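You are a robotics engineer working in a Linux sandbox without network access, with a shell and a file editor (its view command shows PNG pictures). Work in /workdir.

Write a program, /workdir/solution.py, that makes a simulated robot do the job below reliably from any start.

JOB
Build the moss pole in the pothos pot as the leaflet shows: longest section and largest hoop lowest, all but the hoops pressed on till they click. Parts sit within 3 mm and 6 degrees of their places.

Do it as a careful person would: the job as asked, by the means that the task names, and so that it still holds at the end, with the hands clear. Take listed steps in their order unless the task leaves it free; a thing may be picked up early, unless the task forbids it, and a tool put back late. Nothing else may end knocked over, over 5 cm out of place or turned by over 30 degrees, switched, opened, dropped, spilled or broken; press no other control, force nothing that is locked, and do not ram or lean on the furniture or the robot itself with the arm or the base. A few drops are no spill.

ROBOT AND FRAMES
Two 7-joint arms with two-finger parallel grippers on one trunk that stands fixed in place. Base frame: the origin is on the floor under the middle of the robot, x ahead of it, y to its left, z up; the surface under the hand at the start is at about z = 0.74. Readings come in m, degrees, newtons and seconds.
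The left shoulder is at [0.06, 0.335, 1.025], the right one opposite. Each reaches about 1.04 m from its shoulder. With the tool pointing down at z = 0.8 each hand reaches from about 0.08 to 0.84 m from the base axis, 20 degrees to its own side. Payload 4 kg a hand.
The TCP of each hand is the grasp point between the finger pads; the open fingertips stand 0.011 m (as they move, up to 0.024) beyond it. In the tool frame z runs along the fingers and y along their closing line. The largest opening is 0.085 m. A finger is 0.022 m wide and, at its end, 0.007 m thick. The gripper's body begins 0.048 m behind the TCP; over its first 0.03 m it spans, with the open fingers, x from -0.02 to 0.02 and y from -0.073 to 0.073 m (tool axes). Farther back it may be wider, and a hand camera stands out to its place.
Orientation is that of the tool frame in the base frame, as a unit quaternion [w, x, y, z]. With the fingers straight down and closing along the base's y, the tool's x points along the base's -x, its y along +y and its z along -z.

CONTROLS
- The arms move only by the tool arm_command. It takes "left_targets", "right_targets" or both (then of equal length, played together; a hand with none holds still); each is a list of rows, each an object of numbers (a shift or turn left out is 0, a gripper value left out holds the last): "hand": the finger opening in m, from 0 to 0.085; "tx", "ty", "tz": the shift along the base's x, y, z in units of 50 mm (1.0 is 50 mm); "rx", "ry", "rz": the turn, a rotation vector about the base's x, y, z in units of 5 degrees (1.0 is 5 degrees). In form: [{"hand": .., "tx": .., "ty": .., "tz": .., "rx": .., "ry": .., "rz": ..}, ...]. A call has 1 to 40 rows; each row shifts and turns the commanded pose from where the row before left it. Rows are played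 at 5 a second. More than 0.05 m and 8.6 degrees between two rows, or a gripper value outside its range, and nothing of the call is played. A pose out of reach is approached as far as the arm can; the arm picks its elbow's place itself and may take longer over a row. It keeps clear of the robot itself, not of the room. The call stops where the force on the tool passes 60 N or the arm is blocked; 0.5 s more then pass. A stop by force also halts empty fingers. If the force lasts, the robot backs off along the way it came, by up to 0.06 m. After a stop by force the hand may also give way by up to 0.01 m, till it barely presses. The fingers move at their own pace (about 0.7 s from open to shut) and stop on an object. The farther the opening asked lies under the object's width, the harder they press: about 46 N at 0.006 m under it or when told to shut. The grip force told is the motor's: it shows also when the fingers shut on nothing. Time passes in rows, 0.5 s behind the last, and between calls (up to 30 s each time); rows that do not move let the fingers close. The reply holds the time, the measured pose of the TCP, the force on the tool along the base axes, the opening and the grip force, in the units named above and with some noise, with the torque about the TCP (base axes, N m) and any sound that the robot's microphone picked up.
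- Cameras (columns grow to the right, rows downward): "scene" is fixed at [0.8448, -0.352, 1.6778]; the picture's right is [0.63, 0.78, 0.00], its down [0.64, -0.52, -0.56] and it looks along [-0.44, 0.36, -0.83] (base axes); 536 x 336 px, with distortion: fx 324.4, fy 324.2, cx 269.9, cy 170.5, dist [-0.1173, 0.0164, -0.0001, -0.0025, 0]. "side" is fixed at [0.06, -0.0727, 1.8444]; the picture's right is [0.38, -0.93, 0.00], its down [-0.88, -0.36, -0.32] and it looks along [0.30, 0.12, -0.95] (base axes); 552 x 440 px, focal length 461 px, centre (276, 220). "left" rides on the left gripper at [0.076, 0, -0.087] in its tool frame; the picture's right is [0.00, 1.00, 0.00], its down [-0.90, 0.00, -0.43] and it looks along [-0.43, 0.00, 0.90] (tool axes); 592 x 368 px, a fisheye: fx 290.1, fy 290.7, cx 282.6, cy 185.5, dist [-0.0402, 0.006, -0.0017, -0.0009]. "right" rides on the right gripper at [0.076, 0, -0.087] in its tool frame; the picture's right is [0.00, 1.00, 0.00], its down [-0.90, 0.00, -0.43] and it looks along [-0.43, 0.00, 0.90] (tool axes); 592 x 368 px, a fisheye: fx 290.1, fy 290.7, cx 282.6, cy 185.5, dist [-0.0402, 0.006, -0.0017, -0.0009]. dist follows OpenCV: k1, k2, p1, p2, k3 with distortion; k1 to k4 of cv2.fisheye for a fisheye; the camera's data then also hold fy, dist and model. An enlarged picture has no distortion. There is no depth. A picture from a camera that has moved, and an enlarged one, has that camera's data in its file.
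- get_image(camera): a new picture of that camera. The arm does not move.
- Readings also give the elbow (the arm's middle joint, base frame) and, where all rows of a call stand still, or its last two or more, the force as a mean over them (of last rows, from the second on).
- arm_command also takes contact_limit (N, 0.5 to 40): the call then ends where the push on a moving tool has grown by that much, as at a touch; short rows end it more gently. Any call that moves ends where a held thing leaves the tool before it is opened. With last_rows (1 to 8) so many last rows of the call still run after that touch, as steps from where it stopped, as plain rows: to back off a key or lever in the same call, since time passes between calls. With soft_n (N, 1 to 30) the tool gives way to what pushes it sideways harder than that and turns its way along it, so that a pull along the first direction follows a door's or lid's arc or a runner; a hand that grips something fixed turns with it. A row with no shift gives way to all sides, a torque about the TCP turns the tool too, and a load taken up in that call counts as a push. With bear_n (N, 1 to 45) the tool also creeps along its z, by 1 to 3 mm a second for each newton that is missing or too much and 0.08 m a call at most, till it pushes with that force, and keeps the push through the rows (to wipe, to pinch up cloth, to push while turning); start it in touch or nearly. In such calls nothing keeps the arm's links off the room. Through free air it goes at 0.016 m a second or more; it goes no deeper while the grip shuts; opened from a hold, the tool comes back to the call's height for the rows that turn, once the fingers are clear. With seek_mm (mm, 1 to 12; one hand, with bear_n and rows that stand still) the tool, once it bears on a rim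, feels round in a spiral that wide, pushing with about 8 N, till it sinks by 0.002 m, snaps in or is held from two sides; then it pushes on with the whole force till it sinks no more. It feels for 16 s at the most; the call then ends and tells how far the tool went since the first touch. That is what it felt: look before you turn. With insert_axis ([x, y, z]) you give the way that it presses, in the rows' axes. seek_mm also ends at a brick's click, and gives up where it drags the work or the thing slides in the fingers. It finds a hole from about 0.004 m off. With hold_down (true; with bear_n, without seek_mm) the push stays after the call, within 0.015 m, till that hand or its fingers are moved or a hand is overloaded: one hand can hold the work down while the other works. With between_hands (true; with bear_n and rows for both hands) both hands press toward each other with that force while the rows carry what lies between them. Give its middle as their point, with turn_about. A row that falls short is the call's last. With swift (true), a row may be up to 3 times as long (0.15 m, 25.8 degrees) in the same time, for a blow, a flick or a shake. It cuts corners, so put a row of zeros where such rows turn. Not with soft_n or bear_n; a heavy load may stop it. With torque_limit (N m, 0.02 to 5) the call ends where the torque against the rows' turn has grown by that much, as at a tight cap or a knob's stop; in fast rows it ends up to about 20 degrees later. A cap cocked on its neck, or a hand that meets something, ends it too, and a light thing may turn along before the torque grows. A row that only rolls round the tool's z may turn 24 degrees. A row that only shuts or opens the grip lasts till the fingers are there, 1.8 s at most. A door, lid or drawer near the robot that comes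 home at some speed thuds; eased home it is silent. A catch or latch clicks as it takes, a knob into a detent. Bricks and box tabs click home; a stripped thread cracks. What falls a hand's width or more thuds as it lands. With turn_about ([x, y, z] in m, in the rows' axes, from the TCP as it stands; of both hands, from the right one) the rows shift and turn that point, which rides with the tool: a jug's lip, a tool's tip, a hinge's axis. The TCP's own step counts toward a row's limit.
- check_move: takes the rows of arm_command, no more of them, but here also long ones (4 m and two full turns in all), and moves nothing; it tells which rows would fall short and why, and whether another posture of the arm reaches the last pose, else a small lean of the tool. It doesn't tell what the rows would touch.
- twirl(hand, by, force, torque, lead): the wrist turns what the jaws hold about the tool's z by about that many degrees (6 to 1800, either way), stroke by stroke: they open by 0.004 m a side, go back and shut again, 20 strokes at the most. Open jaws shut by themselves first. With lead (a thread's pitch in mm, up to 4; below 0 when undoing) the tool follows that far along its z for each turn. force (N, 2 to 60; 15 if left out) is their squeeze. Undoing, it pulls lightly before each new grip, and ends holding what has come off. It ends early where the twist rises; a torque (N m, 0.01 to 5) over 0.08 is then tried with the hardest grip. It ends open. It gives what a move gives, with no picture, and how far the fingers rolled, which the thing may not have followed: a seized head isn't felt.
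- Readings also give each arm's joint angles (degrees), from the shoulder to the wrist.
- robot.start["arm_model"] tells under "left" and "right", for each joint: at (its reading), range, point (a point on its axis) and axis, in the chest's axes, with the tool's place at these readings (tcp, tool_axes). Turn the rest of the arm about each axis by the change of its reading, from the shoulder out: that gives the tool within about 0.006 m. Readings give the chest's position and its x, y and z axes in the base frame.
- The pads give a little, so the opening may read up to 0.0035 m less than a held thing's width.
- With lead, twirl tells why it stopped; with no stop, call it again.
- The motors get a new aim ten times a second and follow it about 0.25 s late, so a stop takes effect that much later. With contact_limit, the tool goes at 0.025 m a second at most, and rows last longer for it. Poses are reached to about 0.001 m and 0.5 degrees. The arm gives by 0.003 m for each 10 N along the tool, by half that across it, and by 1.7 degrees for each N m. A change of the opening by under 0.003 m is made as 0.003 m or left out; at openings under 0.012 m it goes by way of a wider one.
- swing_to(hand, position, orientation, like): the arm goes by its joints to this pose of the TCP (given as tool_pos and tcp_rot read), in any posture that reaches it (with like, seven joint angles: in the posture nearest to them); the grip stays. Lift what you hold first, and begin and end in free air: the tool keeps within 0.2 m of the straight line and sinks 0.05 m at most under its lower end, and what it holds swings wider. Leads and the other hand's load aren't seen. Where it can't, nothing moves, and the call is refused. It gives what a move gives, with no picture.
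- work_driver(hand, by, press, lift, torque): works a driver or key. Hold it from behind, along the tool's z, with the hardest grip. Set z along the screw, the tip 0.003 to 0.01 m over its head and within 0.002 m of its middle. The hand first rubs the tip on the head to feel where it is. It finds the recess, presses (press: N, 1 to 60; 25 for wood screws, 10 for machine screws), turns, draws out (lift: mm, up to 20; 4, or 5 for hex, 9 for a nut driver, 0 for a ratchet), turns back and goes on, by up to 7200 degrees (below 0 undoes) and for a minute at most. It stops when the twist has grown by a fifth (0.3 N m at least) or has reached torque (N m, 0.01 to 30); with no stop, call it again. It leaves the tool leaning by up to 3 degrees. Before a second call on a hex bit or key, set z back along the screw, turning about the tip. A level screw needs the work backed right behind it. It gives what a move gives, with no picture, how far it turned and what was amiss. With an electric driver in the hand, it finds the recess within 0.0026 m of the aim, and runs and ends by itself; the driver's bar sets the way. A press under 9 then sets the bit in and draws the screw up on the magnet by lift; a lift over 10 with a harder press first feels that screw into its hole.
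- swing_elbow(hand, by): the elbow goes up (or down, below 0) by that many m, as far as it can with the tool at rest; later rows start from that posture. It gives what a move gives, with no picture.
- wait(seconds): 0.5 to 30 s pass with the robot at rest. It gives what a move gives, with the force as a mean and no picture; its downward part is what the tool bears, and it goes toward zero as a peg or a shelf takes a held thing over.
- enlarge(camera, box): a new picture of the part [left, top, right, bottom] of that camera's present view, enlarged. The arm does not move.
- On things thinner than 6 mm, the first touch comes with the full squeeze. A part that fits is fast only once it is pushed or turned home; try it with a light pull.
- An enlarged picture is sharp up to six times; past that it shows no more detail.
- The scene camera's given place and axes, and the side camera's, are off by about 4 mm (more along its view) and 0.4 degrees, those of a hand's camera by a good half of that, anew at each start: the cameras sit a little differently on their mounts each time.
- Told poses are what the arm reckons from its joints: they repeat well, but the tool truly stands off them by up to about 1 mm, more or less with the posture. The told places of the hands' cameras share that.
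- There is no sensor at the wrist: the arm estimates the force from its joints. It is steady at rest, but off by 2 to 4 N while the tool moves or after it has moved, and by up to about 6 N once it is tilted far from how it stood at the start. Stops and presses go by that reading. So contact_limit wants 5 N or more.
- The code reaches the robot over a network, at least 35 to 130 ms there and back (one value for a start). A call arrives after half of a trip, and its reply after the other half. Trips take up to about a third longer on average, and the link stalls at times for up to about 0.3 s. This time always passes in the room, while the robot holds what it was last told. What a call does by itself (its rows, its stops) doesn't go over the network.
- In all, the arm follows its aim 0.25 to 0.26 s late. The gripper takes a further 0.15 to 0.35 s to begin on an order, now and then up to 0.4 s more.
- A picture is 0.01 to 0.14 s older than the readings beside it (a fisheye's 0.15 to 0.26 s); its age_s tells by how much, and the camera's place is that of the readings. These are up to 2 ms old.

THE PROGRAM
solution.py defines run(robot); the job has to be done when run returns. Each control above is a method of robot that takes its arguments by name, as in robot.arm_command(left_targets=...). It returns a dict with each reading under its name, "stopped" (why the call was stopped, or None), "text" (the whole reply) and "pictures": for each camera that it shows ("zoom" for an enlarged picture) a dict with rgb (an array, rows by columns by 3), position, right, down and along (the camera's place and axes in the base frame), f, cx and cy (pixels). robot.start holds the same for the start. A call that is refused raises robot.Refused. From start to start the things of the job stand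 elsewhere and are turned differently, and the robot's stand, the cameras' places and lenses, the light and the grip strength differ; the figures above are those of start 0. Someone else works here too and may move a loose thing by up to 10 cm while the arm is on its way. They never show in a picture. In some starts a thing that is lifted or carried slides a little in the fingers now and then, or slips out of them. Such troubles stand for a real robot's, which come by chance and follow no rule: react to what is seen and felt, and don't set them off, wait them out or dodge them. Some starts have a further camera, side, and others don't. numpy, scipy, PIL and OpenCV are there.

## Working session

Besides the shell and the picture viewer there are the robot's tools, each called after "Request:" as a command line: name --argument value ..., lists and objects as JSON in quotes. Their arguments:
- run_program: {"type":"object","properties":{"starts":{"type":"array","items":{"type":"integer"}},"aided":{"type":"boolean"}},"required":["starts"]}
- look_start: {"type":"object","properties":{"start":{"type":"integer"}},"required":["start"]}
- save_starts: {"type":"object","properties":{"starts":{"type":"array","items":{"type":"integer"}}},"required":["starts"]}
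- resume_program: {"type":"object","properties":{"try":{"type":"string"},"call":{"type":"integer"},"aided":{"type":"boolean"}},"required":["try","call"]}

Start 0 reads:
t: 0.0
left_tool_pos: [0.4251, 0.1761, 1.0639]
left_tcp_rot: [0.0, -0.001, 1.0, 0.0]
left_force: [0.0, 0.0, 0.0]
left_ft_torque: [0.0, 0.0, 0.0]
left_width: 0.085
left_gripper_force: 0.0
left_joint angles: [1.4, 14.1, -27.5, 88.7, 6.5, 78.8, 150.4]
left_elbow: [0.16, 0.3338, 1.4339]
right_tool_pos: [0.4256, -0.1743, 1.0965]
right_tcp_rot: [0.0, 0.0, 1.0, 0.0]
right_force: [0.0, 0.0, 0.0]
right_ft_torque: [0.0, 0.0, 0.0]
right_width: 0.085
right_gripper_force: 0.0
right_joint angles: [-14.9, 18.2, -52.7, 82.8, 14.4, 86.0, 142.6]
right_elbow: [0.1798, -0.3699, 1.4259]
chest position: [-0.0, 0.0001, 1.0247]
chest axes: [[1.0, 0.0004, 0.0], [-0.0004, 1.0, 0.0], [0.0, 0.0, 1.0]]
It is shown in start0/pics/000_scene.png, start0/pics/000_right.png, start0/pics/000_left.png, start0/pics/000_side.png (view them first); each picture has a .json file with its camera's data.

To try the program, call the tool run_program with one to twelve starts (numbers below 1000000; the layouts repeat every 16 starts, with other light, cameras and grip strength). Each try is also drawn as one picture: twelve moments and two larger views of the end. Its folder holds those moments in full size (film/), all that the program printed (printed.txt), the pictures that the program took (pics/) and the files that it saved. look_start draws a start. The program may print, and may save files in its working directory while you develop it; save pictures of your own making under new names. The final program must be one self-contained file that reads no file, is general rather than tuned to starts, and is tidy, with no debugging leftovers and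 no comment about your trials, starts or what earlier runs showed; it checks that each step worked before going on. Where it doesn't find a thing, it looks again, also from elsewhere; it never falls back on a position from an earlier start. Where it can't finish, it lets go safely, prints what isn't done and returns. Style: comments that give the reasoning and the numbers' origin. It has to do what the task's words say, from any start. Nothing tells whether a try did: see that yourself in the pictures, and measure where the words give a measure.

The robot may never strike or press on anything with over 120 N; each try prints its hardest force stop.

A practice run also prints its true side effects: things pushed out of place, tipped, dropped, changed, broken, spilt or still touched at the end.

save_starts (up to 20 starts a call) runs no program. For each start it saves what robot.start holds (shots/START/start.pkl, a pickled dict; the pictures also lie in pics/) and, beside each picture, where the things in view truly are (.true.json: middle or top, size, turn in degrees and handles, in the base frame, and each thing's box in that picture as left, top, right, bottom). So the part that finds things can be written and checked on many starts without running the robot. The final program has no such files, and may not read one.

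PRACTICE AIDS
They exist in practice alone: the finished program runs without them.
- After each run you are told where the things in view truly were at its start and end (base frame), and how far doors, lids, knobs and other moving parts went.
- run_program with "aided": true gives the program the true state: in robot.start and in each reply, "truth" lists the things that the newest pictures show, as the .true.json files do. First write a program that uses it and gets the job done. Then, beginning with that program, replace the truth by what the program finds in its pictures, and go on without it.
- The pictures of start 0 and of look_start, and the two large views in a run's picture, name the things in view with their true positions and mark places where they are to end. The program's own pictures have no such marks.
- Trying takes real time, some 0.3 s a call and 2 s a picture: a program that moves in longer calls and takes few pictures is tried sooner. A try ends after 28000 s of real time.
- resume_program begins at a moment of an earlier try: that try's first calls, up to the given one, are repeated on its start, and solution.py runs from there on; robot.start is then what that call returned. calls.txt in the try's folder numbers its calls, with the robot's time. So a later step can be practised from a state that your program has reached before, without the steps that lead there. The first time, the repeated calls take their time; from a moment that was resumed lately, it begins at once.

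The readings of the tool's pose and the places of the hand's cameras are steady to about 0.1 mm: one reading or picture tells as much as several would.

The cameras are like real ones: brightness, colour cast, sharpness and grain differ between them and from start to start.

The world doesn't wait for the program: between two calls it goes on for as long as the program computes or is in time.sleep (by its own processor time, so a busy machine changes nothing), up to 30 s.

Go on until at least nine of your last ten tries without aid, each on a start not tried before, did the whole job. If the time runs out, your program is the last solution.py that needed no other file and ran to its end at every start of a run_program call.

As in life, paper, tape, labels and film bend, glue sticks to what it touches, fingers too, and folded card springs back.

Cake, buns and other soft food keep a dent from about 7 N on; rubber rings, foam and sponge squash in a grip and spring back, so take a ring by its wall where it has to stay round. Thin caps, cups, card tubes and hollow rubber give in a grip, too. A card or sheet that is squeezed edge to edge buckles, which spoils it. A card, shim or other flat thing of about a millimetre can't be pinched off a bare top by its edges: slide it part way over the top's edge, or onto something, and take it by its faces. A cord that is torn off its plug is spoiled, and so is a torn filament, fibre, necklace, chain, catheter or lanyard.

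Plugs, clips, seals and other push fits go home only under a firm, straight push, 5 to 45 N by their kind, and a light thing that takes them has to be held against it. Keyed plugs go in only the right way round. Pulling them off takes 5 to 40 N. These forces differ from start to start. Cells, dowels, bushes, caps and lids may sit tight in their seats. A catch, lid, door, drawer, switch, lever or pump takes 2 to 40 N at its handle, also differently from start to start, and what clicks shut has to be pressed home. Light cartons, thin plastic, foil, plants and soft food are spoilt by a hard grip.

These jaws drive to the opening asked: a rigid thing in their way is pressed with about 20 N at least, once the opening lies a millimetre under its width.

```bash
cd /workdir; ls -laR . | head -50; cat start0/pics/*.json; nproc; free -g; python3 -c "import cv2, scipy, numpy; print(cv2.__version__, scipy.__version__, numpy.__version__)"; pip list 2>/dev/null
```

```text
.:
total 16
drwxr-xr-x  4 agent agent 4096 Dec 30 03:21 .
drwxr-xr-x 22 root  root  4096 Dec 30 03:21 ..
drwxr-xr-x  2 agent agent 4096 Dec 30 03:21 pics
drwxr-xr-x  3 agent agent 4096 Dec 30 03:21 start0

./pics:
total 8
drwxr-xr-x 2 agent agent 4096 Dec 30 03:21 .
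drwxr-xr-x 4 agent agent 4096 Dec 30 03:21 ..

./start0:
total 12
drwxr-xr-x 3 agent agent 4096 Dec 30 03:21 .
drwxr-xr-x 4 agent agent 4096 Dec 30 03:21 ..
drwxr-xr-x 2 agent agent 4096 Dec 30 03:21 pics

./start0/pics:
total 1348
drwxr-xr-x 2 agent agent   4096 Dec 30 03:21 .
drwxr-xr-x 3 agent agent   4096 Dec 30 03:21 ..
-rw-r--r-- 1 agent agent    270 Jan  1  1970 000_left.json
-rw-r--r-- 1 agent agent 381058 Jan  1  1970 000_left.png
-rw-r--r-- 1 agent agent    273 Jan  1  1970 000_right.json
-rw-r--r-- 1 agent agent 308865 Jan  1  1970 000_right.png
-rw-r--r-- 1 agent agent    276 Jan  1  1970 000_scene.json
-rw-r--r-- 1 agent agent 283507 Jan  1  1970 000_scene.png
-rw-r--r-- 1 agent agent    197 Jan  1  1970 000_side.json
-rw-r--r-- 1 agent agent 370437 Jan  1  1970 000_side.png
{"position": [0.3491, 0.175, 1.1505], "right": [-0.0008, 1.0, -0.0006], "down": [0.903, 0.001, 0.4295], "along": [0.4295, -0.0001, -0.903], "f": 290.1, "cx": 282.6, "cy": 185.5, "fy": 290.7, "dist": [-0.0402, 0.006, -0.0017, -0.0009], "model": "fisheye", "age_s": 0.213}{"position": [0.3498, -0.1734, 1.1839], "right": [0.0004, 1.0, 0.0006], "down": [0.9028, -0.0006, 0.4302], "along": [0.4302, 0.0003, -0.9028], "f": 290.1, "cx": 282.6, "cy": 185.5, "fy": 290.7, "dist": [-0.0402, 0.006, -0.0017, -0.0009], "model": "fisheye", "age_s": 0.181}{"position": [0.8448, -0.352, 1.6778], "right": [0.6307, 0.776, 0.0], "down": [0.6405, -0.5206, -0.5646], "along": [-0.4381, 0.3561, -0.8254], "f": 324.4, "cx": 269.9, "cy": 170.5, "fy": 324.2, "dist": [-0.1173, 0.0164, -0.0001, -0.0025, 0], "model": "radial", "age_s": 0.053}{"position": [0.06, -0.0727, 1.8444], "right": [0.3764, -0.9265, 0.0], "down": [-0.8772, -0.3564, -0.3218], "along": [0.2981, 0.1211, -0.9468], "f": 460.9, "cx": 276.0, "cy": 220.0, "age_s":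 0.052}2
               total        used        free      shared  buff/cache   available
Mem:               3           0           3           0           0           3
Swap:              0           0           0
4.12.0 1.16.1 2.3.5
```

View /workdir/start0/pics/000_scene.png

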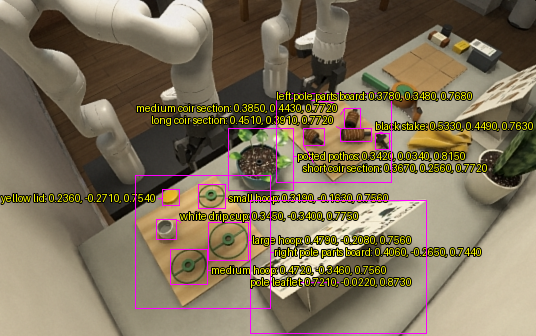

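View /workdir/start0/pics/000_side.png

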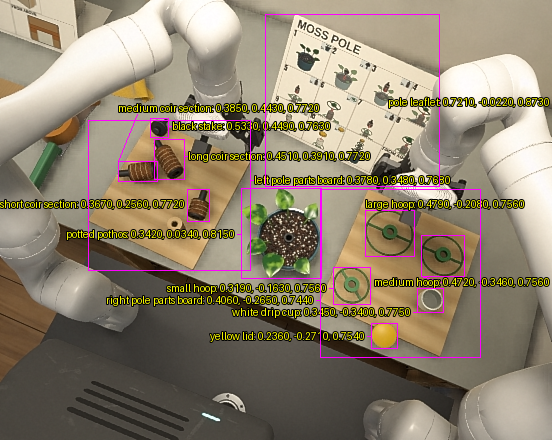

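View /workdir/start0/pics/000_left.png

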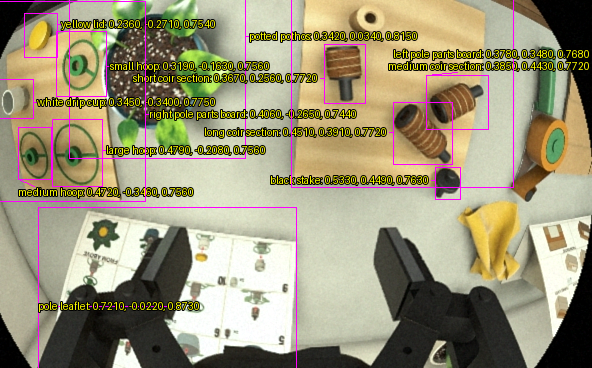

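View /workdir/start0/pics/000_right.png

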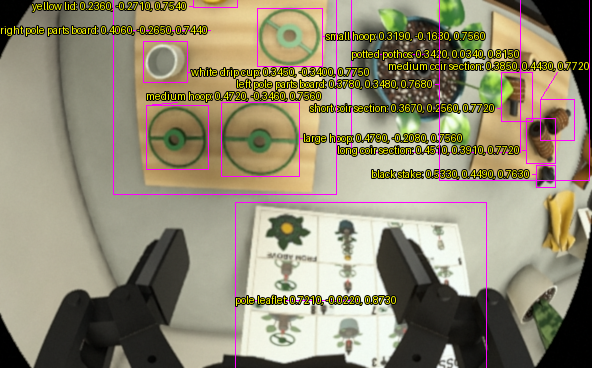

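Request:
save_starts --starts '[0,1,2,3,4,5,6,7,8,9,10,11,12,13,14,15]'

```text
shots/0: start.pkl, pics/000_scene.true.json, pics/000_right.true.json, pics/000_left.true.json, pics/000_side.true.json
shots/1: start.pkl, pics/000_scene.true.json, pics/000_right.true.json, pics/000_left.true.json, pics/000_side.true.json
shots/2: start.pkl, pics/000_scene.true.json, pics/000_right.true.json, pics/000_left.true.json, pics/000_side.true.json
shots/3: start.pkl, pics/000_scene.true.json, pics/000_right.true.json, pics/000_left.true.json, pics/000_side.true.json
shots/4: start.pkl, pics/000_scene.true.json, pics/000_right.true.json, pics/000_left.true.json, pics/000_side.true.json
shots/5: start.pkl, pics/000_scene.true.json, pics/000_right.true.json, pics/000_left.true.json, pics/000_side.true.json
shots/6: start.pkl, pics/000_scene.true.json, pics/000_right.true.json, pics/000_left.true.json, pics/000_side.true.json
shots/7: start.pkl, pics/000_scene.true.json, pics/000_right.true.json, pics/000_left.true.json, pics/000_side.true.json
shots/8: start.pkl, pics/000_scene.true.json, pics/000_right.true.json, pics/000_left.true.json, pics/000_side.true.json
shots/9: start.pkl, pics/000_scene.true.json, pics/000_right.true.json, pics/000_left.true.json, pics/000_side.true.json
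shots/10: start.pkl, pics/000_scene.true.json, pics/000_right.true.json, pics/000_left.true.json, pics/000_side.true.json
shots/11: start.pkl, pics/000_scene.true.json, pics/000_right.true.json, pics/000_left.true.json, pics/000_side.true.json
shots/12: start.pkl, pics/000_scene.true.json, pics/000_right.true.json, pics/000_left.true.json, pics/000_side.true.json
shots/13: start.pkl, pics/000_scene.true.json, pics/000_right.true.json, pics/000_left.true.json, pics/000_side.true.json
shots/14: start.pkl, pics/000_scene.true.json, pics/000_right.true.json, pics/000_left.true.json, pics/000_side.true.json
shots/15: start.pkl, pics/000_scene.true.json, pics/000_right.true.json, pics/000_left.true.json, pics/000_side.true.json
```

```bash
cd /workdir; ls -R shots | head -40; cat shots/0/pics/*side*.true.json
```

```text
shots:
0
1
10
11
12
13
14
15
2
3
4
5
6
7
8
9

shots/0:
pics
start.pkl

shots/0/pics:
000_left.json
000_left.png
000_left.true.json
000_right.json
000_right.png
000_right.true.json
000_scene.json
000_scene.png
000_scene.true.json
000_side.json
000_side.png
000_side.true.json

shots/1:
pics
start.pkl

{"time_s": 0.0, "things": [{"name": "potted pothos", "centre": [0.342, 0.034, 0.815], "size": [0.211, 0.192, 0.15], "yaw": 5.0, "tilt": 0, "foot_top_z": [0.74, 0.89], "box": [241, 188, 321, 278]}, {"name": "large hoop", "centre": [0.479, -0.208, 0.756], "size": [0.123, 0.123, 0.015], "yaw": -93.0, "tilt": 0, "foot_top_z": [0.748, 0.763], "box": [365, 210, 414, 256]}, {"name": "medium hoop", "centre": [0.472, -0.346, 0.756], "size": [0.107, 0.107, 0.015], "yaw": -93.0, "tilt": 0, "foot_top_z": [0.748, 0.763], "box": [421, 235, 464, 276]}, {"name": "small hoop", "centre": [0.319, -0.163, 0.756], "size": [0.091, 0.091, 0.015], "yaw": -127.0, "tilt": 0, "foot_top_z":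 [0.748, 0.763], "box": [333, 267, 370, 304]}, {"name": "black stake", "centre": [0.533, 0.449, 0.763], "size": [0.046, 0.046, 0.069], "yaw": -15.0, "tilt": 58, "foot_top_z": [0.721, 0.804], "box": [150, 118, 168, 137]}, {"name": "long coir section", "centre": [0.451, 0.391, 0.772], "size": [0.045, 0.045, 0.11], "yaw": 144.0, "tilt": 90, "foot_top_z": [0.74, 0.803], "box": [154, 139, 184, 179]}, {"name": "medium coir section", "centre": [0.385, 0.443, 0.772], "size": [0.045, 0.045, 0.092], "yaw": 29.0, "tilt": 90, "foot_top_z": [0.741, 0.802], "box": [118, 161, 157, 181]}, {"name": "short coir section", "centre": [0.367, 0.256, 0.772], "size": [0.045, 0.045, 0.074], "yaw": -83.0, "tilt": 90, "foot_top_z": [0.741, 0.802], "box": [187, 189, 209, 221]}, {"name": "white drip cup", "centre": [0.345, -0.34, 0.775], "size": [0.049, 0.049, 0.052], "yaw": -119.0, "tilt": 0, "foot_top_z": [0.749, 0.801], "box": [417, 288, 443, 312]}, {"name": "yellow lid", "centre": [0.236, -0.271, 0.754], "size": [0.056, 0.056, 0.015], "yaw": 155.0, "tilt": 14, "foot_top_z": [0.738, 0.771], "box": [371, 323, 397, 348]}, {"name": "right pole parts board", "centre": [0.406, -0.265, 0.744], "size": [0.3, 0.32, 0.009], "yaw": -93.0, "tilt": 0, "foot_top_z": [0.74, 0.749], "box": [320, 189, 480, 357]}, {"name": "left pole parts board", "centre": [0.378, 0.348, 0.768], "size": [0.3, 0.32, 0.057], "yaw": -93.0, "tilt": 0, "foot_top_z": [0.74, 0.797], "box": [88, 120, 250, 270]}, {"name": "pole leaflet", "centre": [0.721, -0.022, 0.873], "size": [0.42, 0.193, 0.265], "yaw": -97.0, "tilt": 0, "foot_top_z": [0.74, 1.005], "box": [265, 14, 439, 186]}]}
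```

```bash
cd /workdir; cat > lst.py <<'E'
import json,glob,pickle
for s in range(16):
    th={}
    for f in glob.glob(f'shots/{s}/pics/*.true.json'):
        d=json.load(open(f))
        for t in d['things']: th[t['name']]=t
    st=pickle.load(open(f'shots/{s}/start.pkl','rb'))
    print('==',s,list(st['pictures']),st['left_tool_pos'],st['right_tool_pos'],st['chest position'])
    for k in sorted(th):
        t=th[k];print('  ',k,t['centre'],t['size'],t['yaw'],t['tilt'],t['foot_top_z'],{a:b for a,b in t.items() if a not in('name','centre','size','yaw','tilt','foot_top_z','box')} or '')
print(st.keys()); print(st['text']); print(st['arm_model'])
E
python3 lst.py
```

```text
== 0 ['scene', 'right', 'left', 'side'] [0.4251, 0.1761, 1.0639] [0.4256, -0.1743, 1.0965] [-0.0, 0.0001, 1.0247]
   black stake [0.533, 0.449, 0.763] [0.046, 0.046, 0.069] -15.0 58 [0.721, 0.804] 
   large hoop [0.479, -0.208, 0.756] [0.123, 0.123, 0.015] -93.0 0 [0.748, 0.763] 
   left pole parts board [0.378, 0.348, 0.768] [0.3, 0.32, 0.057] -93.0 0 [0.74, 0.797] 
   long coir section [0.451, 0.391, 0.772] [0.045, 0.045, 0.11] 144.0 90 [0.74, 0.803] 
   medium coir section [0.385, 0.443, 0.772] [0.045, 0.045, 0.092] 29.0 90 [0.741, 0.802] 
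   medium hoop [0.472, -0.346, 0.756] [0.107, 0.107, 0.015] -93.0 0 [0.748, 0.763] 
   pole leaflet [0.721, -0.022, 0.873] [0.42, 0.193, 0.265] -97.0 0 [0.74, 1.005] 
   potted pothos [0.342, 0.034, 0.815] [0.211, 0.192, 0.15] 5.0 0 [0.74, 0.89] 
   right pole parts board [0.406, -0.265, 0.744] [0.3, 0.32, 0.009] -93.0 0 [0.74, 0.749] 
   short coir section [0.367, 0.256, 0.772] [0.045, 0.045, 0.074] -83.0 90 [0.741, 0.802] 
   small hoop [0.319, -0.163, 0.756] [0.091, 0.091, 0.015] -127.0 0 [0.748, 0.763] 
   white drip cup [0.345, -0.34, 0.775] [0.049, 0.049, 0.052] -119.0 0 [0.749, 0.801] 
   yellow lid [0.236, -0.271, 0.754] [0.056, 0.056, 0.015] 155.0 14 [0.738, 0.771] 
== 1 ['scene', 'right', 'left', 'side'] [0.4929, 0.2276, 1.056] [0.4413, -0.13, 1.1157] [0.0001, 0.0001, 1.0248]
   black stake [0.372, 0.237, 0.772] [0.046, 0.046, 0.069] -89.0 90 [0.742, 0.802] 
   large hoop [0.598, -0.15, 0.756] [0.123, 0.123, 0.015] 110.0 0 [0.748, 0.763] 
   left pole parts board [0.485, 0.39, 0.768] [0.3, 0.32, 0.057] -85.0 0 [0.74, 0.797] 
   long coir section [0.594, 0.545, 0.771] [0.045, 0.045, 0.11] -42.0 91 [0.744, 0.798] 
   medium coir section [0.514, 0.466, 0.772] [0.045, 0.045, 0.092] 54.0 90 [0.742, 0.801] 
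   medium hoop [0.56, -0.317, 0.756] [0.107, 0.107, 0.015] -152.0 0 [0.748, 0.763] 
   pole leaflet [0.823, 0.034, 0.873] [0.42, 0.193, 0.265] -98.0 0 [0.74, 1.005] 
   potted pothos [0.487, 0.078, 0.815] [0.211, 0.192, 0.15] 94.0 0 [0.74, 0.89] 
   right pole parts board [0.497, -0.225, 0.744] [0.3, 0.32, 0.009] -86.0 0 [0.74, 0.749] 
   short coir section [0.43, 0.441, 0.772] [0.045, 0.045, 0.074] 49.0 90 [0.74, 0.803] 
   small hoop [0.39, -0.148, 0.756] [0.091, 0.091, 0.015] -126.0 0 [0.748, 0.763] 
   white drip cup [0.429, -0.254, 0.775] [0.049, 0.049, 0.052] -109.0 0 [0.749, 0.801] 
   yellow lid [0.342, -0.359, 0.755] [0.056, 0.056, 0.015] 52.0 17 [0.737, 0.774] 
== 2 ['scene', 'right', 'left', 'side'] [0.4668, 0.2782, 1.0943] [0.426, -0.1726, 1.0757] [-0.0001, -0.0001, 1.0247]
   black stake [0.63, 0.346, 0.763] [0.046, 0.046, 0.069] 160.0 90 [0.74, 0.786] 
   large hoop [0.546, -0.154, 0.756] [0.123, 0.123, 0.015] -90.0 0 [0.748, 0.763] 
   left pole parts board [0.469, 0.342, 0.768] [0.3, 0.32, 0.057] -94.0 0 [0.74, 0.797] 
   long coir section [0.471, 0.382, 0.771] [0.045, 0.045, 0.11] 23.0 90 [0.749, 0.794] 
   medium coir section [0.434, 0.454, 0.771] [0.045, 0.045, 0.092] 98.0 90 [0.749, 0.794] 
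   medium hoop [0.505, -0.296, 0.756] [0.107, 0.107, 0.015] -78.0 0 [0.748, 0.763] 
   potted pothos [0.484, 0.046, 0.815] [0.211, 0.192, 0.15] -83.0 0 [0.74, 0.89] 
   right pole parts board [0.456, -0.276, 0.744] [0.3, 0.32, 0.009] -90.0 0 [0.74, 0.749] 
   short coir section [0.381, 0.223, 0.771] [0.045, 0.045, 0.074] -3.0 90 [0.749, 0.794] 
   small hoop [0.36, -0.157, 0.756] [0.091, 0.091, 0.015] -54.0 0 [0.748, 0.763] 
   white drip cup [0.371, -0.3, 0.775] [0.049, 0.049, 0.052] -90.0 0 [0.749, 0.801] 
   yellow lid [0.439, -0.418, 0.756] [0.056, 0.056, 0.015] 161.0 0 [0.749, 0.764] 
== 3 ['scene', 'right', 'left', 'side'] [0.4283, 0.1673, 1.1132] [0.4895, -0.2377, 1.0575] [-0.0001, 0.0002, 1.0247]
   black stake [0.324, 0.21, 0.772] [0.046, 0.046, 0.069] 28.0 90 [0.749, 0.795] 
   large hoop [0.49, -0.24, 0.756] [0.123, 0.123, 0.015] 66.0 0 [0.748, 0.763] 
   left pole parts board [0.433, 0.24, 0.768] [0.3, 0.32, 0.057] -91.0 0 [0.74, 0.797] 
   long coir section [0.454, 0.391, 0.772] [0.045, 0.045, 0.11] 116.0 79 [0.739, 0.804] 
   medium coir section [0.517, 0.317, 0.771] [0.045, 0.045, 0.092] -36.0 90 [0.749, 0.794] 
   medium hoop [0.528, -0.413, 0.756] [0.107, 0.107, 0.015] 172.0 0 [0.748, 0.763] 
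   pole leaflet [0.772, 0.011, 0.873] [0.42, 0.193, 0.265] -96.0 0 [0.74, 1.005] 
   potted pothos [0.424, -0.039, 0.815] [0.211, 0.192, 0.15] -180.0 0 [0.74, 0.89] 
   right pole parts board [0.469, -0.322, 0.744] [0.3, 0.32, 0.009] -88.0 0 [0.74, 0.749] 
   short coir section [0.325, 0.3, 0.771] [0.045, 0.045, 0.074] -108.0 90 [0.749, 0.794] 
   small hoop [0.303, -0.27, 0.755] [0.091, 0.091, 0.015] -77.0 12 [0.737, 0.773] 
   white drip cup [0.382, -0.368, 0.775] [0.049, 0.049, 0.052] 4.0 0 [0.749, 0.801] 
   yellow lid [0.35, -0.467, 0.756] [0.056, 0.056, 0.015] 103.0 0 [0.749, 0.764] 
== 4 ['scene', 'right', 'left', 'side'] [0.4339, 0.1538, 1.1109] [0.3966, -0.2327, 1.1182] [0.0001, -0.0, 1.0249]
   black stake [0.689, 0.107, 0.772] [0.046, 0.046, 0.069] -68.0 90 [0.741, 0.803] 
   large hoop [0.586, -0.264, 0.756] [0.123, 0.123, 0.015] -175.0 0 [0.748, 0.763] 
   left pole parts board [0.55, 0.232, 0.768] [0.3, 0.32, 0.057] -91.0 0 [0.74, 0.797] 
   long coir section [0.597, 0.534, 0.762] [0.045, 0.045, 0.11] 90.0 90 [0.732, 0.793] 
   medium coir section [0.602, 0.297, 0.772] [0.045, 0.045, 0.092] -50.0 90 [0.745, 0.798] 
   medium hoop [0.686, -0.437, 0.756] [0.107, 0.107, 0.015] -128.0 0 [0.748, 0.763] 
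   potted pothos [0.651, -0.056, 0.815] [0.211, 0.192, 0.15] 94.0 0 [0.74, 0.89] 
   right pole parts board [0.553, -0.374, 0.744] [0.3, 0.32, 0.009] -97.0 0 [0.74, 0.749] 
   short coir section [0.419, 0.341, 0.772] [0.045, 0.045, 0.074] -55.0 90 [0.745, 0.798] 
   small hoop [0.408, -0.138, 0.747] [0.091, 0.091, 0.015] 53.0 0 [0.739, 0.754] 
   white drip cup [0.466, -0.389, 0.775] [0.049, 0.049, 0.052] -97.0 0 [0.749, 0.801] 
   yellow lid [0.425, -0.513, 0.756] [0.056, 0.056, 0.015] -145.0 19 [0.736, 0.776] 
== 5 ['scene', 'right', 'left', 'side'] [0.4223, 0.1822, 1.0766] [0.4306, -0.1614, 1.104] [0.0001, 0.0001, 1.0248]
   black stake [0.416, 0.341, 0.767] [0.046, 0.046, 0.069] -41.0 68 [0.731, 0.802] 
   large hoop [0.623, -0.169, 0.756] [0.123, 0.123, 0.015] -74.0 0 [0.748, 0.763] 
   left pole parts board [0.555, 0.335, 0.768] [0.3, 0.32, 0.057] -90.0 0 [0.74, 0.797] 
   long coir section [0.671, 0.628, 0.762] [0.045, 0.045, 0.11] -108.0 90 [0.736, 0.789] 
   medium coir section [0.685, 0.383, 0.772] [0.045, 0.045, 0.092] -76.0 90 [0.74, 0.803] 
   medium hoop [0.645, -0.351, 0.756] [0.107, 0.107, 0.015] -89.0 0 [0.748, 0.763] 
   potted pothos [0.52, 0.048, 0.815] [0.211, 0.192, 0.15] -97.0 0 [0.74, 0.89] 
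   right pole parts board [0.574, -0.274, 0.744] [0.3, 0.32, 0.009] -89.0 0 [0.74, 0.749] 
   short coir section [0.625, 0.309, 0.772] [0.045, 0.045, 0.074] -167.0 90 [0.746, 0.798] 
   small hoop [0.415, -0.195, 0.756] [0.091, 0.091, 0.015] 30.0 0 [0.748, 0.763] 
   white drip cup [0.49, -0.3, 0.775] [0.049, 0.049, 0.052] -89.0 0 [0.749, 0.801] 
   yellow lid [0.455, -0.395, 0.756] [0.056, 0.056, 0.015] -75.0 0 [0.749, 0.764] 
== 6 ['scene', 'right', 'left', 'side'] [0.4784, 0.4056, 1.0686] [0.4553, -0.0656, 1.0929] [0.0002, -0.0001, 1.0246]
   black stake [0.439, 0.389, 0.772] [0.046, 0.046, 0.069] -118.0 90 [0.749, 0.795] 
   large hoop [0.568, -0.076, 0.756] [0.123, 0.123, 0.015] 83.0 0 [0.748, 0.763] 
   left pole parts board [0.496, 0.451, 0.768] [0.3, 0.32, 0.057] -95.0 0 [0.74, 0.797] 
   long coir section [0.621, 0.489, 0.771] [0.045, 0.045, 0.11] -37.0 90 [0.749, 0.794] 
   medium coir section [0.616, 0.583, 0.771] [0.045, 0.045, 0.092] 83.0 90 [0.749, 0.794] 
   medium hoop [0.636, -0.239, 0.756] [0.107, 0.107, 0.015] -35.0 0 [0.748, 0.763] 
   potted pothos [0.525, 0.127, 0.815] [0.211, 0.192, 0.15] -90.0 0 [0.74, 0.89] 
   right pole parts board [0.505, -0.175, 0.744] [0.3, 0.32, 0.009] -90.0 0 [0.74, 0.749] 
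   short coir section [0.456, 0.31, 0.771] [0.045, 0.045, 0.074] -121.0 90 [0.749, 0.794] 
   small hoop [0.351, 0.057, 0.747] [0.091, 0.091, 0.015] 169.0 0 [0.739, 0.754] 
   white drip cup [0.372, -0.186, 0.775] [0.049, 0.049, 0.052] 35.0 0 [0.749, 0.801] 
   yellow lid [0.452, -0.31, 0.756] [0.056, 0.056, 0.015] -97.0 0 [0.749, 0.764] 
== 7 ['scene', 'right', 'left', 'side'] [0.4772, 0.2602, 1.05] [0.504, -0.2028, 1.0475] [-0.0, -0.0001, 1.0249]
   black stake [0.344, 0.393, 0.772] [0.046, 0.046, 0.069] 111.0 90 [0.742, 0.802] 
   large hoop [0.578, -0.2, 0.756] [0.123, 0.123, 0.015] -85.0 0 [0.748, 0.763] 
   left pole parts board [0.505, 0.335, 0.768] [0.3, 0.32, 0.057] -90.0 0 [0.74, 0.797] 
   long coir section [0.509, 0.474, 0.772] [0.045, 0.045, 0.11] -82.0 90 [0.743, 0.8] 
   medium coir section [0.589, 0.394, 0.772] [0.045, 0.045, 0.092] -122.0 90 [0.745, 0.798] 
   medium hoop [0.591, -0.338, 0.756] [0.107, 0.107, 0.015] -85.0 0 [0.748, 0.763] 
   potted pothos [0.543, 0.043, 0.815] [0.211, 0.192, 0.15] -102.0 0 [0.74, 0.89] 
   right pole parts board [0.514, -0.267, 0.744] [0.3, 0.32, 0.009] -85.0 0 [0.74, 0.749] 
   short coir section [0.458, 0.255, 0.771] [0.045, 0.045, 0.074] 135.0 90 [0.745, 0.798] 
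   small hoop [0.352, -0.103, 0.752] [0.091, 0.091, 0.015] -94.0 7 [0.738, 0.766] 
   white drip cup [0.453, -0.282, 0.775] [0.049, 0.049, 0.052] 0.0 0 [0.749, 0.801] 
   yellow lid [0.393, -0.402, 0.756] [0.056, 0.056, 0.015] 172.0 0 [0.749, 0.764] 
== 8 ['scene', 'right', 'left', 'side'] [0.5246, 0.1423, 1.0177] [0.4606, -0.2887, 1.0419] [0.0001, -0.0001, 1.0249]
   black stake [0.306, 0.327, 0.772] [0.046, 0.046, 0.069] -174.0 90 [0.742, 0.803] 
   large hoop [0.541, -0.315, 0.756] [0.123, 0.123, 0.015] -87.0 0 [0.748, 0.763] 
   left pole parts board [0.451, 0.239, 0.768] [0.3, 0.32, 0.057] -88.0 0 [0.74, 0.797] 
   long coir section [0.396, 0.343, 0.772] [0.045, 0.045, 0.11] 47.0 90 [0.748, 0.795] 
   medium coir section [0.455, 0.377, 0.772] [0.045, 0.045, 0.092] 101.0 90 [0.746, 0.798] 
   medium hoop [0.589, -0.463, 0.756] [0.107, 0.107, 0.015] -55.0 0 [0.748, 0.763] 
   pole leaflet [0.759, -0.059, 0.873] [0.42, 0.193, 0.265] -90.0 0 [0.74, 1.005] 
   potted pothos [0.509, -0.075, 0.815] [0.211, 0.192, 0.15] 8.0 0 [0.74, 0.89] 
   right pole parts board [0.474, -0.379, 0.744] [0.3, 0.32, 0.009] -87.0 0 [0.74, 0.749] 
   short coir section [0.59, 0.098, 0.772] [0.045, 0.045, 0.074] -171.0 90 [0.74, 0.803] 
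   small hoop [0.395, -0.303, 0.756] [0.091, 0.091, 0.015] -87.0 0 [0.748, 0.763] 
   white drip cup [0.357, -0.404, 0.775] [0.049, 0.049, 0.052] -177.0 0 [0.749, 0.801] 
   yellow lid [0.329, -0.504, 0.756] [0.056, 0.056, 0.015] -113.0 0 [0.749, 0.764] 
== 9 ['scene', 'right', 'left', 'side'] [0.523, 0.3452, 1.0233] [0.5299, -0.1191, 1.0262] [0.0, -0.0001, 1.0247]
   black stake [0.622, 0.313, 0.772] [0.046, 0.046, 0.069] -95.0 90 [0.742, 0.802] 
   large hoop [0.619, -0.096, 0.756] [0.123, 0.123, 0.015] 117.0 0 [0.748, 0.763] 
   left pole parts board [0.478, 0.44, 0.768] [0.3, 0.32, 0.057] -88.0 0 [0.74, 0.797] 
   long coir section [0.464, 0.51, 0.772] [0.045, 0.045, 0.11] 92.0 90 [0.74, 0.803] 
   medium coir section [0.46, 0.571, 0.771] [0.045, 0.045, 0.092] -120.0 89 [0.744, 0.798] 
   medium hoop [0.567, -0.243, 0.756] [0.107, 0.107, 0.015] -92.0 0 [0.748, 0.763] 
   pole leaflet [0.817, 0.17, 0.873] [0.42, 0.193, 0.265] -89.0 0 [0.74, 1.005] 
   potted pothos [0.541, 0.136, 0.815] [0.211, 0.192, 0.15] -101.0 0 [0.74, 0.89] 
   right pole parts board [0.5, -0.163, 0.744] [0.3, 0.32, 0.009] -92.0 0 [0.74, 0.749] 
   short coir section [0.34, 0.523, 0.772] [0.045, 0.045, 0.074] -117.0 90 [0.743, 0.801] 
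   small hoop [0.451, -0.062, 0.756] [0.091, 0.091, 0.015] -75.0 0 [0.748, 0.763] 
   white drip cup [0.414, -0.186, 0.775] [0.049, 0.049, 0.052] -92.0 0 [0.749, 0.801] 
   yellow lid [0.38, -0.28, 0.756] [0.056, 0.056, 0.015] -151.0 0 [0.749, 0.764] 
== 10 ['scene', 'right', 'left', 'side'] [0.4147, 0.199, 1.1029] [0.4935, -0.2265, 1.0192] [0.0001, 0.0001, 1.0247]
   black stake [0.342, 0.278, 0.772] [0.046, 0.046, 0.069] -1.0 90 [0.742, 0.802] 
   large hoop [0.525, -0.215, 0.756] [0.123, 0.123, 0.015] -90.0 0 [0.748, 0.763] 
   left pole parts board [0.468, 0.344, 0.768] [0.3, 0.32, 0.057] -94.0 0 [0.74, 0.797] 
   long coir section [0.468, 0.48, 0.771] [0.045, 0.045, 0.11] -5.0 91 [0.744, 0.798] 
   medium coir section [0.553, 0.472, 0.771] [0.045, 0.045, 0.092] 175.0 89 [0.744, 0.799] 
   medium hoop [0.55, -0.374, 0.756] [0.107, 0.107, 0.015] -71.0 0 [0.748, 0.763] 
   pole leaflet [0.774, -0.098, 0.873] [0.42, 0.193, 0.265] -89.0 0 [0.74, 1.005] 
   potted pothos [0.508, 0.035, 0.815] [0.211, 0.192, 0.15] -92.0 0 [0.74, 0.89] 
   right pole parts board [0.455, -0.275, 0.744] [0.3, 0.32, 0.009] -90.0 0 [0.74, 0.749] 
   short coir section [0.378, 0.197, 0.771] [0.045, 0.045, 0.074] -17.0 72 [0.736, 0.807] 
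   small hoop [0.294, -0.116, 0.754] [0.091, 0.091, 0.015] 23.0 10 [0.738, 0.769] 
   white drip cup [0.323, -0.301, 0.775] [0.049, 0.049, 0.052] -111.0 0 [0.749, 0.801] 
   yellow lid [0.313, -0.385, 0.756] [0.056, 0.056, 0.015] 140.0 0 [0.749, 0.764] 
== 11 ['scene', 'right', 'left', 'side'] [0.4463, 0.1103, 1.048] [0.4887, -0.3341, 1.0223] [-0.0001, 0.0001, 1.0245]
   black stake [0.45, 0.052, 0.757] [0.046, 0.046, 0.069] -16.0 69 [0.715, 0.8] 
   large hoop [0.572, -0.255, 0.756] [0.123, 0.123, 0.015] 95.0 0 [0.748, 0.763] 
   left pole parts board [0.512, 0.235, 0.768] [0.3, 0.32, 0.057] -88.0 0 [0.74, 0.797] 
   long coir section [0.595, 0.382, 0.771] [0.045, 0.045, 0.11] -49.0 91 [0.74, 0.803] 
   medium coir section [0.509, 0.281, 0.772] [0.045, 0.045, 0.092] -174.0 90 [0.746, 0.797] 
   medium hoop [0.627, -0.464, 0.756] [0.107, 0.107, 0.015] 169.0 0 [0.748, 0.763] 
   pole leaflet [0.812, -0.034, 0.873] [0.42, 0.193, 0.265] -89.0 0 [0.74, 1.005] 
   potted pothos [0.535, -0.07, 0.815] [0.211, 0.192, 0.15] -90.0 0 [0.74, 0.89] 
   right pole parts board [0.505, -0.375, 0.744] [0.3, 0.32, 0.009] -90.0 0 [0.74, 0.749] 
   short coir section [0.658, -0.059, 0.763] [0.045, 0.045, 0.074] -88.0 90 [0.733, 0.792] 
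   small hoop [0.356, -0.219, 0.754] [0.091, 0.091, 0.015] -54.0 11 [0.735, 0.774] 
   white drip cup [0.441, -0.387, 0.775] [0.049, 0.049, 0.052] 115.0 0 [0.749, 0.801] 
   yellow lid [0.5, -0.507, 0.756] [0.056, 0.056, 0.015] 163.0 0 [0.749, 0.764] 
== 12 ['scene', 'right', 'left', 'side'] [0.4827, 0.2492, 1.0293] [0.4399, -0.1344, 1.1266] [-0.0002, 0.0001, 1.0246]
   black stake [0.404, 0.492, 0.772] [0.046, 0.046, 0.069] 60.0 90 [0.742, 0.803] 
   large hoop [0.621, -0.197, 0.756] [0.123, 0.123, 0.015] -174.0 0 [0.748, 0.763] 
   left pole parts board [0.49, 0.355, 0.768] [0.3, 0.32, 0.057] -96.0 0 [0.74, 0.797] 
   long coir section [0.578, 0.391, 0.772] [0.045, 0.045, 0.11] -62.0 90 [0.744, 0.799] 
   medium coir section [0.465, 0.401, 0.772] [0.045, 0.045, 0.092] 99.0 90 [0.745, 0.798] 
   medium hoop [0.565, -0.36, 0.756] [0.107, 0.107, 0.015] -162.0 0 [0.748, 0.763] 
   pole leaflet [0.822, 0.072, 0.873] [0.42, 0.193, 0.265] -92.0 0 [0.74, 1.005] 
   potted pothos [0.459, 0.002, 0.815] [0.211, 0.192, 0.15] -1.0 0 [0.74, 0.89] 
   right pole parts board [0.502, -0.271, 0.744] [0.3, 0.32, 0.009] -88.0 0 [0.74, 0.749] 
   short coir section [0.416, 0.13, 0.763] [0.045, 0.045, 0.074] 111.0 90 [0.731, 0.794] 
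   small hoop [0.446, -0.161, 0.756] [0.091, 0.091, 0.015] 91.0 0 [0.748, 0.763] 
   white drip cup [0.403, -0.308, 0.775] [0.049, 0.049, 0.052] -168.0 0 [0.749, 0.801] 
   yellow lid [0.427, -0.413, 0.756] [0.056, 0.056, 0.015] 46.0 0 [0.749, 0.764] 
== 13 ['scene', 'right', 'left', 'side'] [0.4658, 0.281, 1.0827] [0.4398, -0.1356, 1.0576] [0.0002, 0.0001, 1.0248]
   black stake [0.268, 0.293, 0.761] [0.046, 0.046, 0.069] 110.0 80 [0.723, 0.799] 
   large hoop [0.485, -0.14, 0.756] [0.123, 0.123, 0.015] -67.0 0 [0.748, 0.763] 
   left pole parts board [0.444, 0.378, 0.768] [0.3, 0.32, 0.057] -86.0 0 [0.74, 0.797] 
   long coir section [0.52, 0.508, 0.772] [0.045, 0.045, 0.11] -178.0 90 [0.74, 0.803] 
   medium coir section [0.422, 0.483, 0.772] [0.045, 0.045, 0.092] -135.0 90 [0.746, 0.797] 
   medium hoop [0.525, -0.303, 0.756] [0.107, 0.107, 0.015] -90.0 0 [0.748, 0.763] 
   pole leaflet [0.761, -0.01, 0.873] [0.42, 0.193, 0.265] -89.0 0 [0.74, 1.005] 
   potted pothos [0.409, 0.079, 0.815] [0.211, 0.192, 0.15] 82.0 0 [0.74, 0.89] 
   right pole parts board [0.455, -0.225, 0.744] [0.3, 0.32, 0.009] -90.0 0 [0.74, 0.749] 
   short coir section [0.596, 0.378, 0.772] [0.045, 0.045, 0.074] -134.0 90 [0.746, 0.797] 
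   small hoop [0.326, -0.12, 0.756] [0.091, 0.091, 0.015] 87.0 0 [0.748, 0.763] 
   white drip cup [0.35, -0.258, 0.775] [0.049, 0.049, 0.052] 85.0 0 [0.749, 0.801] 
   yellow lid [0.292, -0.372, 0.753] [0.056, 0.056, 0.015] 126.0 11 [0.74, 0.766] 
== 14 ['scene', 'right', 'left', 'side'] [0.4731, 0.2677, 1.0747] [0.5208, -0.1552, 1.0358] [0.0001, 0.0001, 1.0248]
   black stake [0.463, 0.363, 0.772] [0.046, 0.046, 0.069] 105.0 90 [0.744, 0.799] 
   large hoop [0.613, -0.114, 0.756] [0.123, 0.123, 0.015] -40.0 0 [0.748, 0.763] 
   left pole parts board [0.556, 0.404, 0.768] [0.3, 0.32, 0.057] -85.0 0 [0.74, 0.797] 
   long coir section [0.639, 0.498, 0.772] [0.045, 0.045, 0.11] 7.0 90 [0.747, 0.796] 
   medium coir section [0.513, 0.532, 0.772] [0.045, 0.045, 0.092] 69.0 90 [0.744, 0.799] 
   medium hoop [0.693, -0.312, 0.756] [0.107, 0.107, 0.015] -5.0 0 [0.748, 0.763] 
   potted pothos [0.599, 0.107, 0.815] [0.211, 0.192, 0.15] 90.0 0 [0.74, 0.89] 
   right pole parts board [0.555, -0.225, 0.744] [0.3, 0.32, 0.009] -90.0 0 [0.74, 0.749] 
   short coir section [0.663, 0.382, 0.772] [0.045, 0.045, 0.074] -14.0 90 [0.745, 0.798] 
   small hoop [0.423, -0.002, 0.747] [0.091, 0.091, 0.015] -167.0 0 [0.739, 0.754] 
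   white drip cup [0.5, -0.263, 0.775] [0.049, 0.049, 0.052] 120.0 0 [0.749, 0.801] 
   yellow lid [0.402, -0.335, 0.756] [0.056, 0.056, 0.015] -148.0 0 [0.749, 0.764] 
== 15 ['scene', 'right', 'left', 'side'] [0.4891, 0.4154, 1.104] [0.4565, -0.0587, 1.0249] [0.0, -0.0, 1.0249]
   black stake [0.44, 0.417, 0.772] [0.046, 0.046, 0.069] 31.0 90 [0.749, 0.795] 
   large hoop [0.62, -0.092, 0.756] [0.123, 0.123, 0.015] -83.0 0 [0.748, 0.763] 
   left pole parts board [0.544, 0.453, 0.768] [0.3, 0.32, 0.057] -92.0 0 [0.74, 0.797] 
   long coir section [0.514, 0.582, 0.771] [0.045, 0.045, 0.11] 4.0 90 [0.749, 0.794] 
   medium coir section [0.486, 0.515, 0.795] [0.045, 0.045, 0.092] -92.0 0 [0.749, 0.841] 
   medium hoop [0.638, -0.229, 0.756] [0.107, 0.107, 0.015] -83.0 0 [0.748, 0.763] 
   potted pothos [0.612, 0.148, 0.815] [0.211, 0.192, 0.15] -84.0 0 [0.74, 0.89] 
   right pole parts board [0.559, -0.16, 0.744] [0.3, 0.32, 0.009] -83.0 0 [0.74, 0.749] 
   short coir section [0.709, 0.438, 0.771] [0.045, 0.045, 0.074] 33.0 90 [0.749, 0.794] 
   small hoop [0.435, -0.038, 0.756] [0.091, 0.091, 0.015] -86.0 0 [0.748, 0.763] 
   white drip cup [0.504, -0.205, 0.775] [0.049, 0.049, 0.052] 53.0 0 [0.749, 0.801] 
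   yellow lid [0.495, -0.326, 0.755] [0.056, 0.056, 0.015] 28.0 16 [0.738, 0.772] 
dict_keys(['stopped', 'text', 't', 'left_tool_pos', 'left_tcp_rot', 'left_force', 'left_ft_torque', 'left_width', 'left_gripper_force', 'left_joint angles', 'left_elbow', 'right_tool_pos', 'right_tcp_rot', 'right_force', 'right_ft_torque', 'right_width', 'right_gripper_force', 'right_joint angles', 'right_elbow', 'chest position', 'chest axes', 'pictures', 'arm_model'])
t: 0.0
left_tool_pos: [0.4891, 0.4154, 1.104]
left_tcp_rot: [0.001, -0.001, 1.0, 0.0]
left_force: [0.0, 0.0, 0.0]
left_ft_torque: [0.0, 0.0, 0.0]
left_width: 0.0851
left_gripper_force: 0.0
left_joint angles: [29.9, 25.1, 66.7, 77.0, -22.9, 92.2, -146.4]
left_elbow: [0.224, 0.246, 1.403]
right_tool_pos: [0.4565, -0.0587, 1.0249]
right_tcp_rot: [0.001, 0.0, 1.0, 0.0]
right_force: [0.0, 0.0, 0.0]
right_ft_torque: [0.0, 0.0, 0.0]
right_width: 0.0851
right_gripper_force: 0.1
right_joint angles: [27.0, 25.0, -11.3, 78.8, 4.9, 76.5, 141.6]
right_elbow: [0.22, -0.2551, 1.4071]
chest position: [0.0, -0.0, 1.0249]
chest axes: [[1.0, 0.0, 0.0], [0.0, 1.0, 0.0], [0.0, 0.0, 1.0]]
{'left': {'at': [29.92, 25.06, 66.7, 77.03, -22.95, 92.23, -146.39], 'range': [[-175.0, 175.0], [-126.0, 126.0], [-175.0, 175.0], [2.0, 145.0], [-175.0, 175.0], [-117.0, 117.0], [-175.0, 175.0]], 'point': [[0.06, 0.33, -0.1284], [0.0627, 0.3347, 0.0], [0.1431, 0.2957, 0.1906], [0.2237, 0.2465, 0.3787], [0.4003, 0.3571, 0.3845], [0.4885, 0.4157, 0.3888], [0.4888, 0.4156, 0.2213]], 'axis': [[0.0, 0.0, -1.0], [0.4987, 0.8667, 0.0], [0.3672, -0.2113, 0.9058], [-0.5238, 0.7578, 0.3891], [0.8314, 0.5542, 0.04], [-0.5546, 0.8321, -0.0005], [0.0013, 0.0002, -1.0]], 'slides': [False, False, False, False, False, False, False], 'tcp': [0.489, 0.4156, 0.0793], 'tool_axes':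 [[-1.0, -0.0013, -0.0013], [-0.0013, 1.0, 0.0002], [0.0013, 0.0002, -1.0]]}, 'right': {'at': [27.01, 25.04, -11.3, 78.8, 4.93, 76.53, 141.56], 'range': [[-175.0, 175.0], [-126.0, 126.0], [-175.0, 175.0], [2.0, 145.0], [-175.0, 175.0], [-117.0, 117.0], [-175.0, 175.0]], 'point': [[0.06, -0.33, -0.1284], [0.0624, -0.3348, 0.0], [0.1447, -0.3, 0.1906], [0.2201, -0.2545, 0.3817], [0.3752, -0.1235, 0.3341], [0.4559, -0.0593, 0.3096], [0.4561, -0.0591, 0.1422]], 'axis': [[0.0, 0.0, 1.0], [-0.4542, 0.8909, 0.0], [-0.377, -0.1922, -0.906], [-0.6035, 0.793, 0.0829], [-0.7624, -0.6044, 0.2311], [-0.6214, 0.7835, -0.0008], [-0.002, -0.0006, 1.0]], 'slides': [False, False, False, False, False, False, False], 'tcp': [0.4564, -0.059, 0.0001], 'tool_axes': [[-1.0, 0.0004, -0.002], [0.0004, 1.0, 0.0006], [0.002, 0.0006, -1.0]]}}
```

```bash
cd /workdir; cat > mont.py <<'E'
import cv2,numpy as np,sys
def mont(files,cols,out,scale=1.0,labels=None):
    ims=[cv2.imread(f) if isinstance(f,str) else f for f in files]
    ims=[cv2.resize(i,None,fx=scale,fy=scale,interpolation=cv2.INTER_AREA if scale<1 else cv2.INTER_CUBIC) for i in ims]
    h=max(i.shape[0] for i in ims);w=max(i.shape[1] for i in ims)
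    rows=(len(ims)+cols-1)//cols
    M=np.zeros((rows*h,cols*w,3),np.uint8)
    for k,i in enumerate(ims):
        if labels: cv2.putText(i,str(labels[k]),(4,16),0,0.55,(0,0,255),2)
        M[k//cols*h:k//cols*h+i.shape[0],k%cols*w:k%cols*w+i.shape[1]]=i
    cv2.imwrite(out,M)
if __name__=='__main__':
    out=sys.argv[1];cols=int(sys.argv[2]);sc=float(sys.argv[3]);fs=sys.argv[4:]
    mont(fs,cols,out,sc,[f.split('/')[-1][:-4] if 'shots' not in f else f.split('/')[1] for f in fs])
E
mkdir -p v; python3 mont.py v/m1.png 3 1 shots/{1,2,3,4,5,6,11,12,15}/pics/000_scene.png; python3 mont.py v/m2.png 3 1 shots/{1,2,3,4,5,6,11,12,15}/pics/000_side.png
cat > solution.py <<'E'
import numpy as np
from PIL import Image
def run(robot):
    robot.arm_command(left_targets=[{"ty":1,"tx":-0.3}]*5, right_targets=[{"ty":-1,"tx":-0.3}]*5)
    r=robot.get_image(camera="side")
    r=robot.enlarge(camera="side",box=[260,10,445,190])
    print(r['text']); print({k:(v.shape if k=='rgb' else v) for k,v in r['pictures']['zoom'].items()})
    for b in ([270,20,362,94],[340,40,440,120],[260,70,352,144],[320,110,420,190],[245,190,335,280],[110,110,220,230],[325,205,465,350]):
        r=robot.enlarge(camera="side",box=b)
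E
```

```text
(no output)
```

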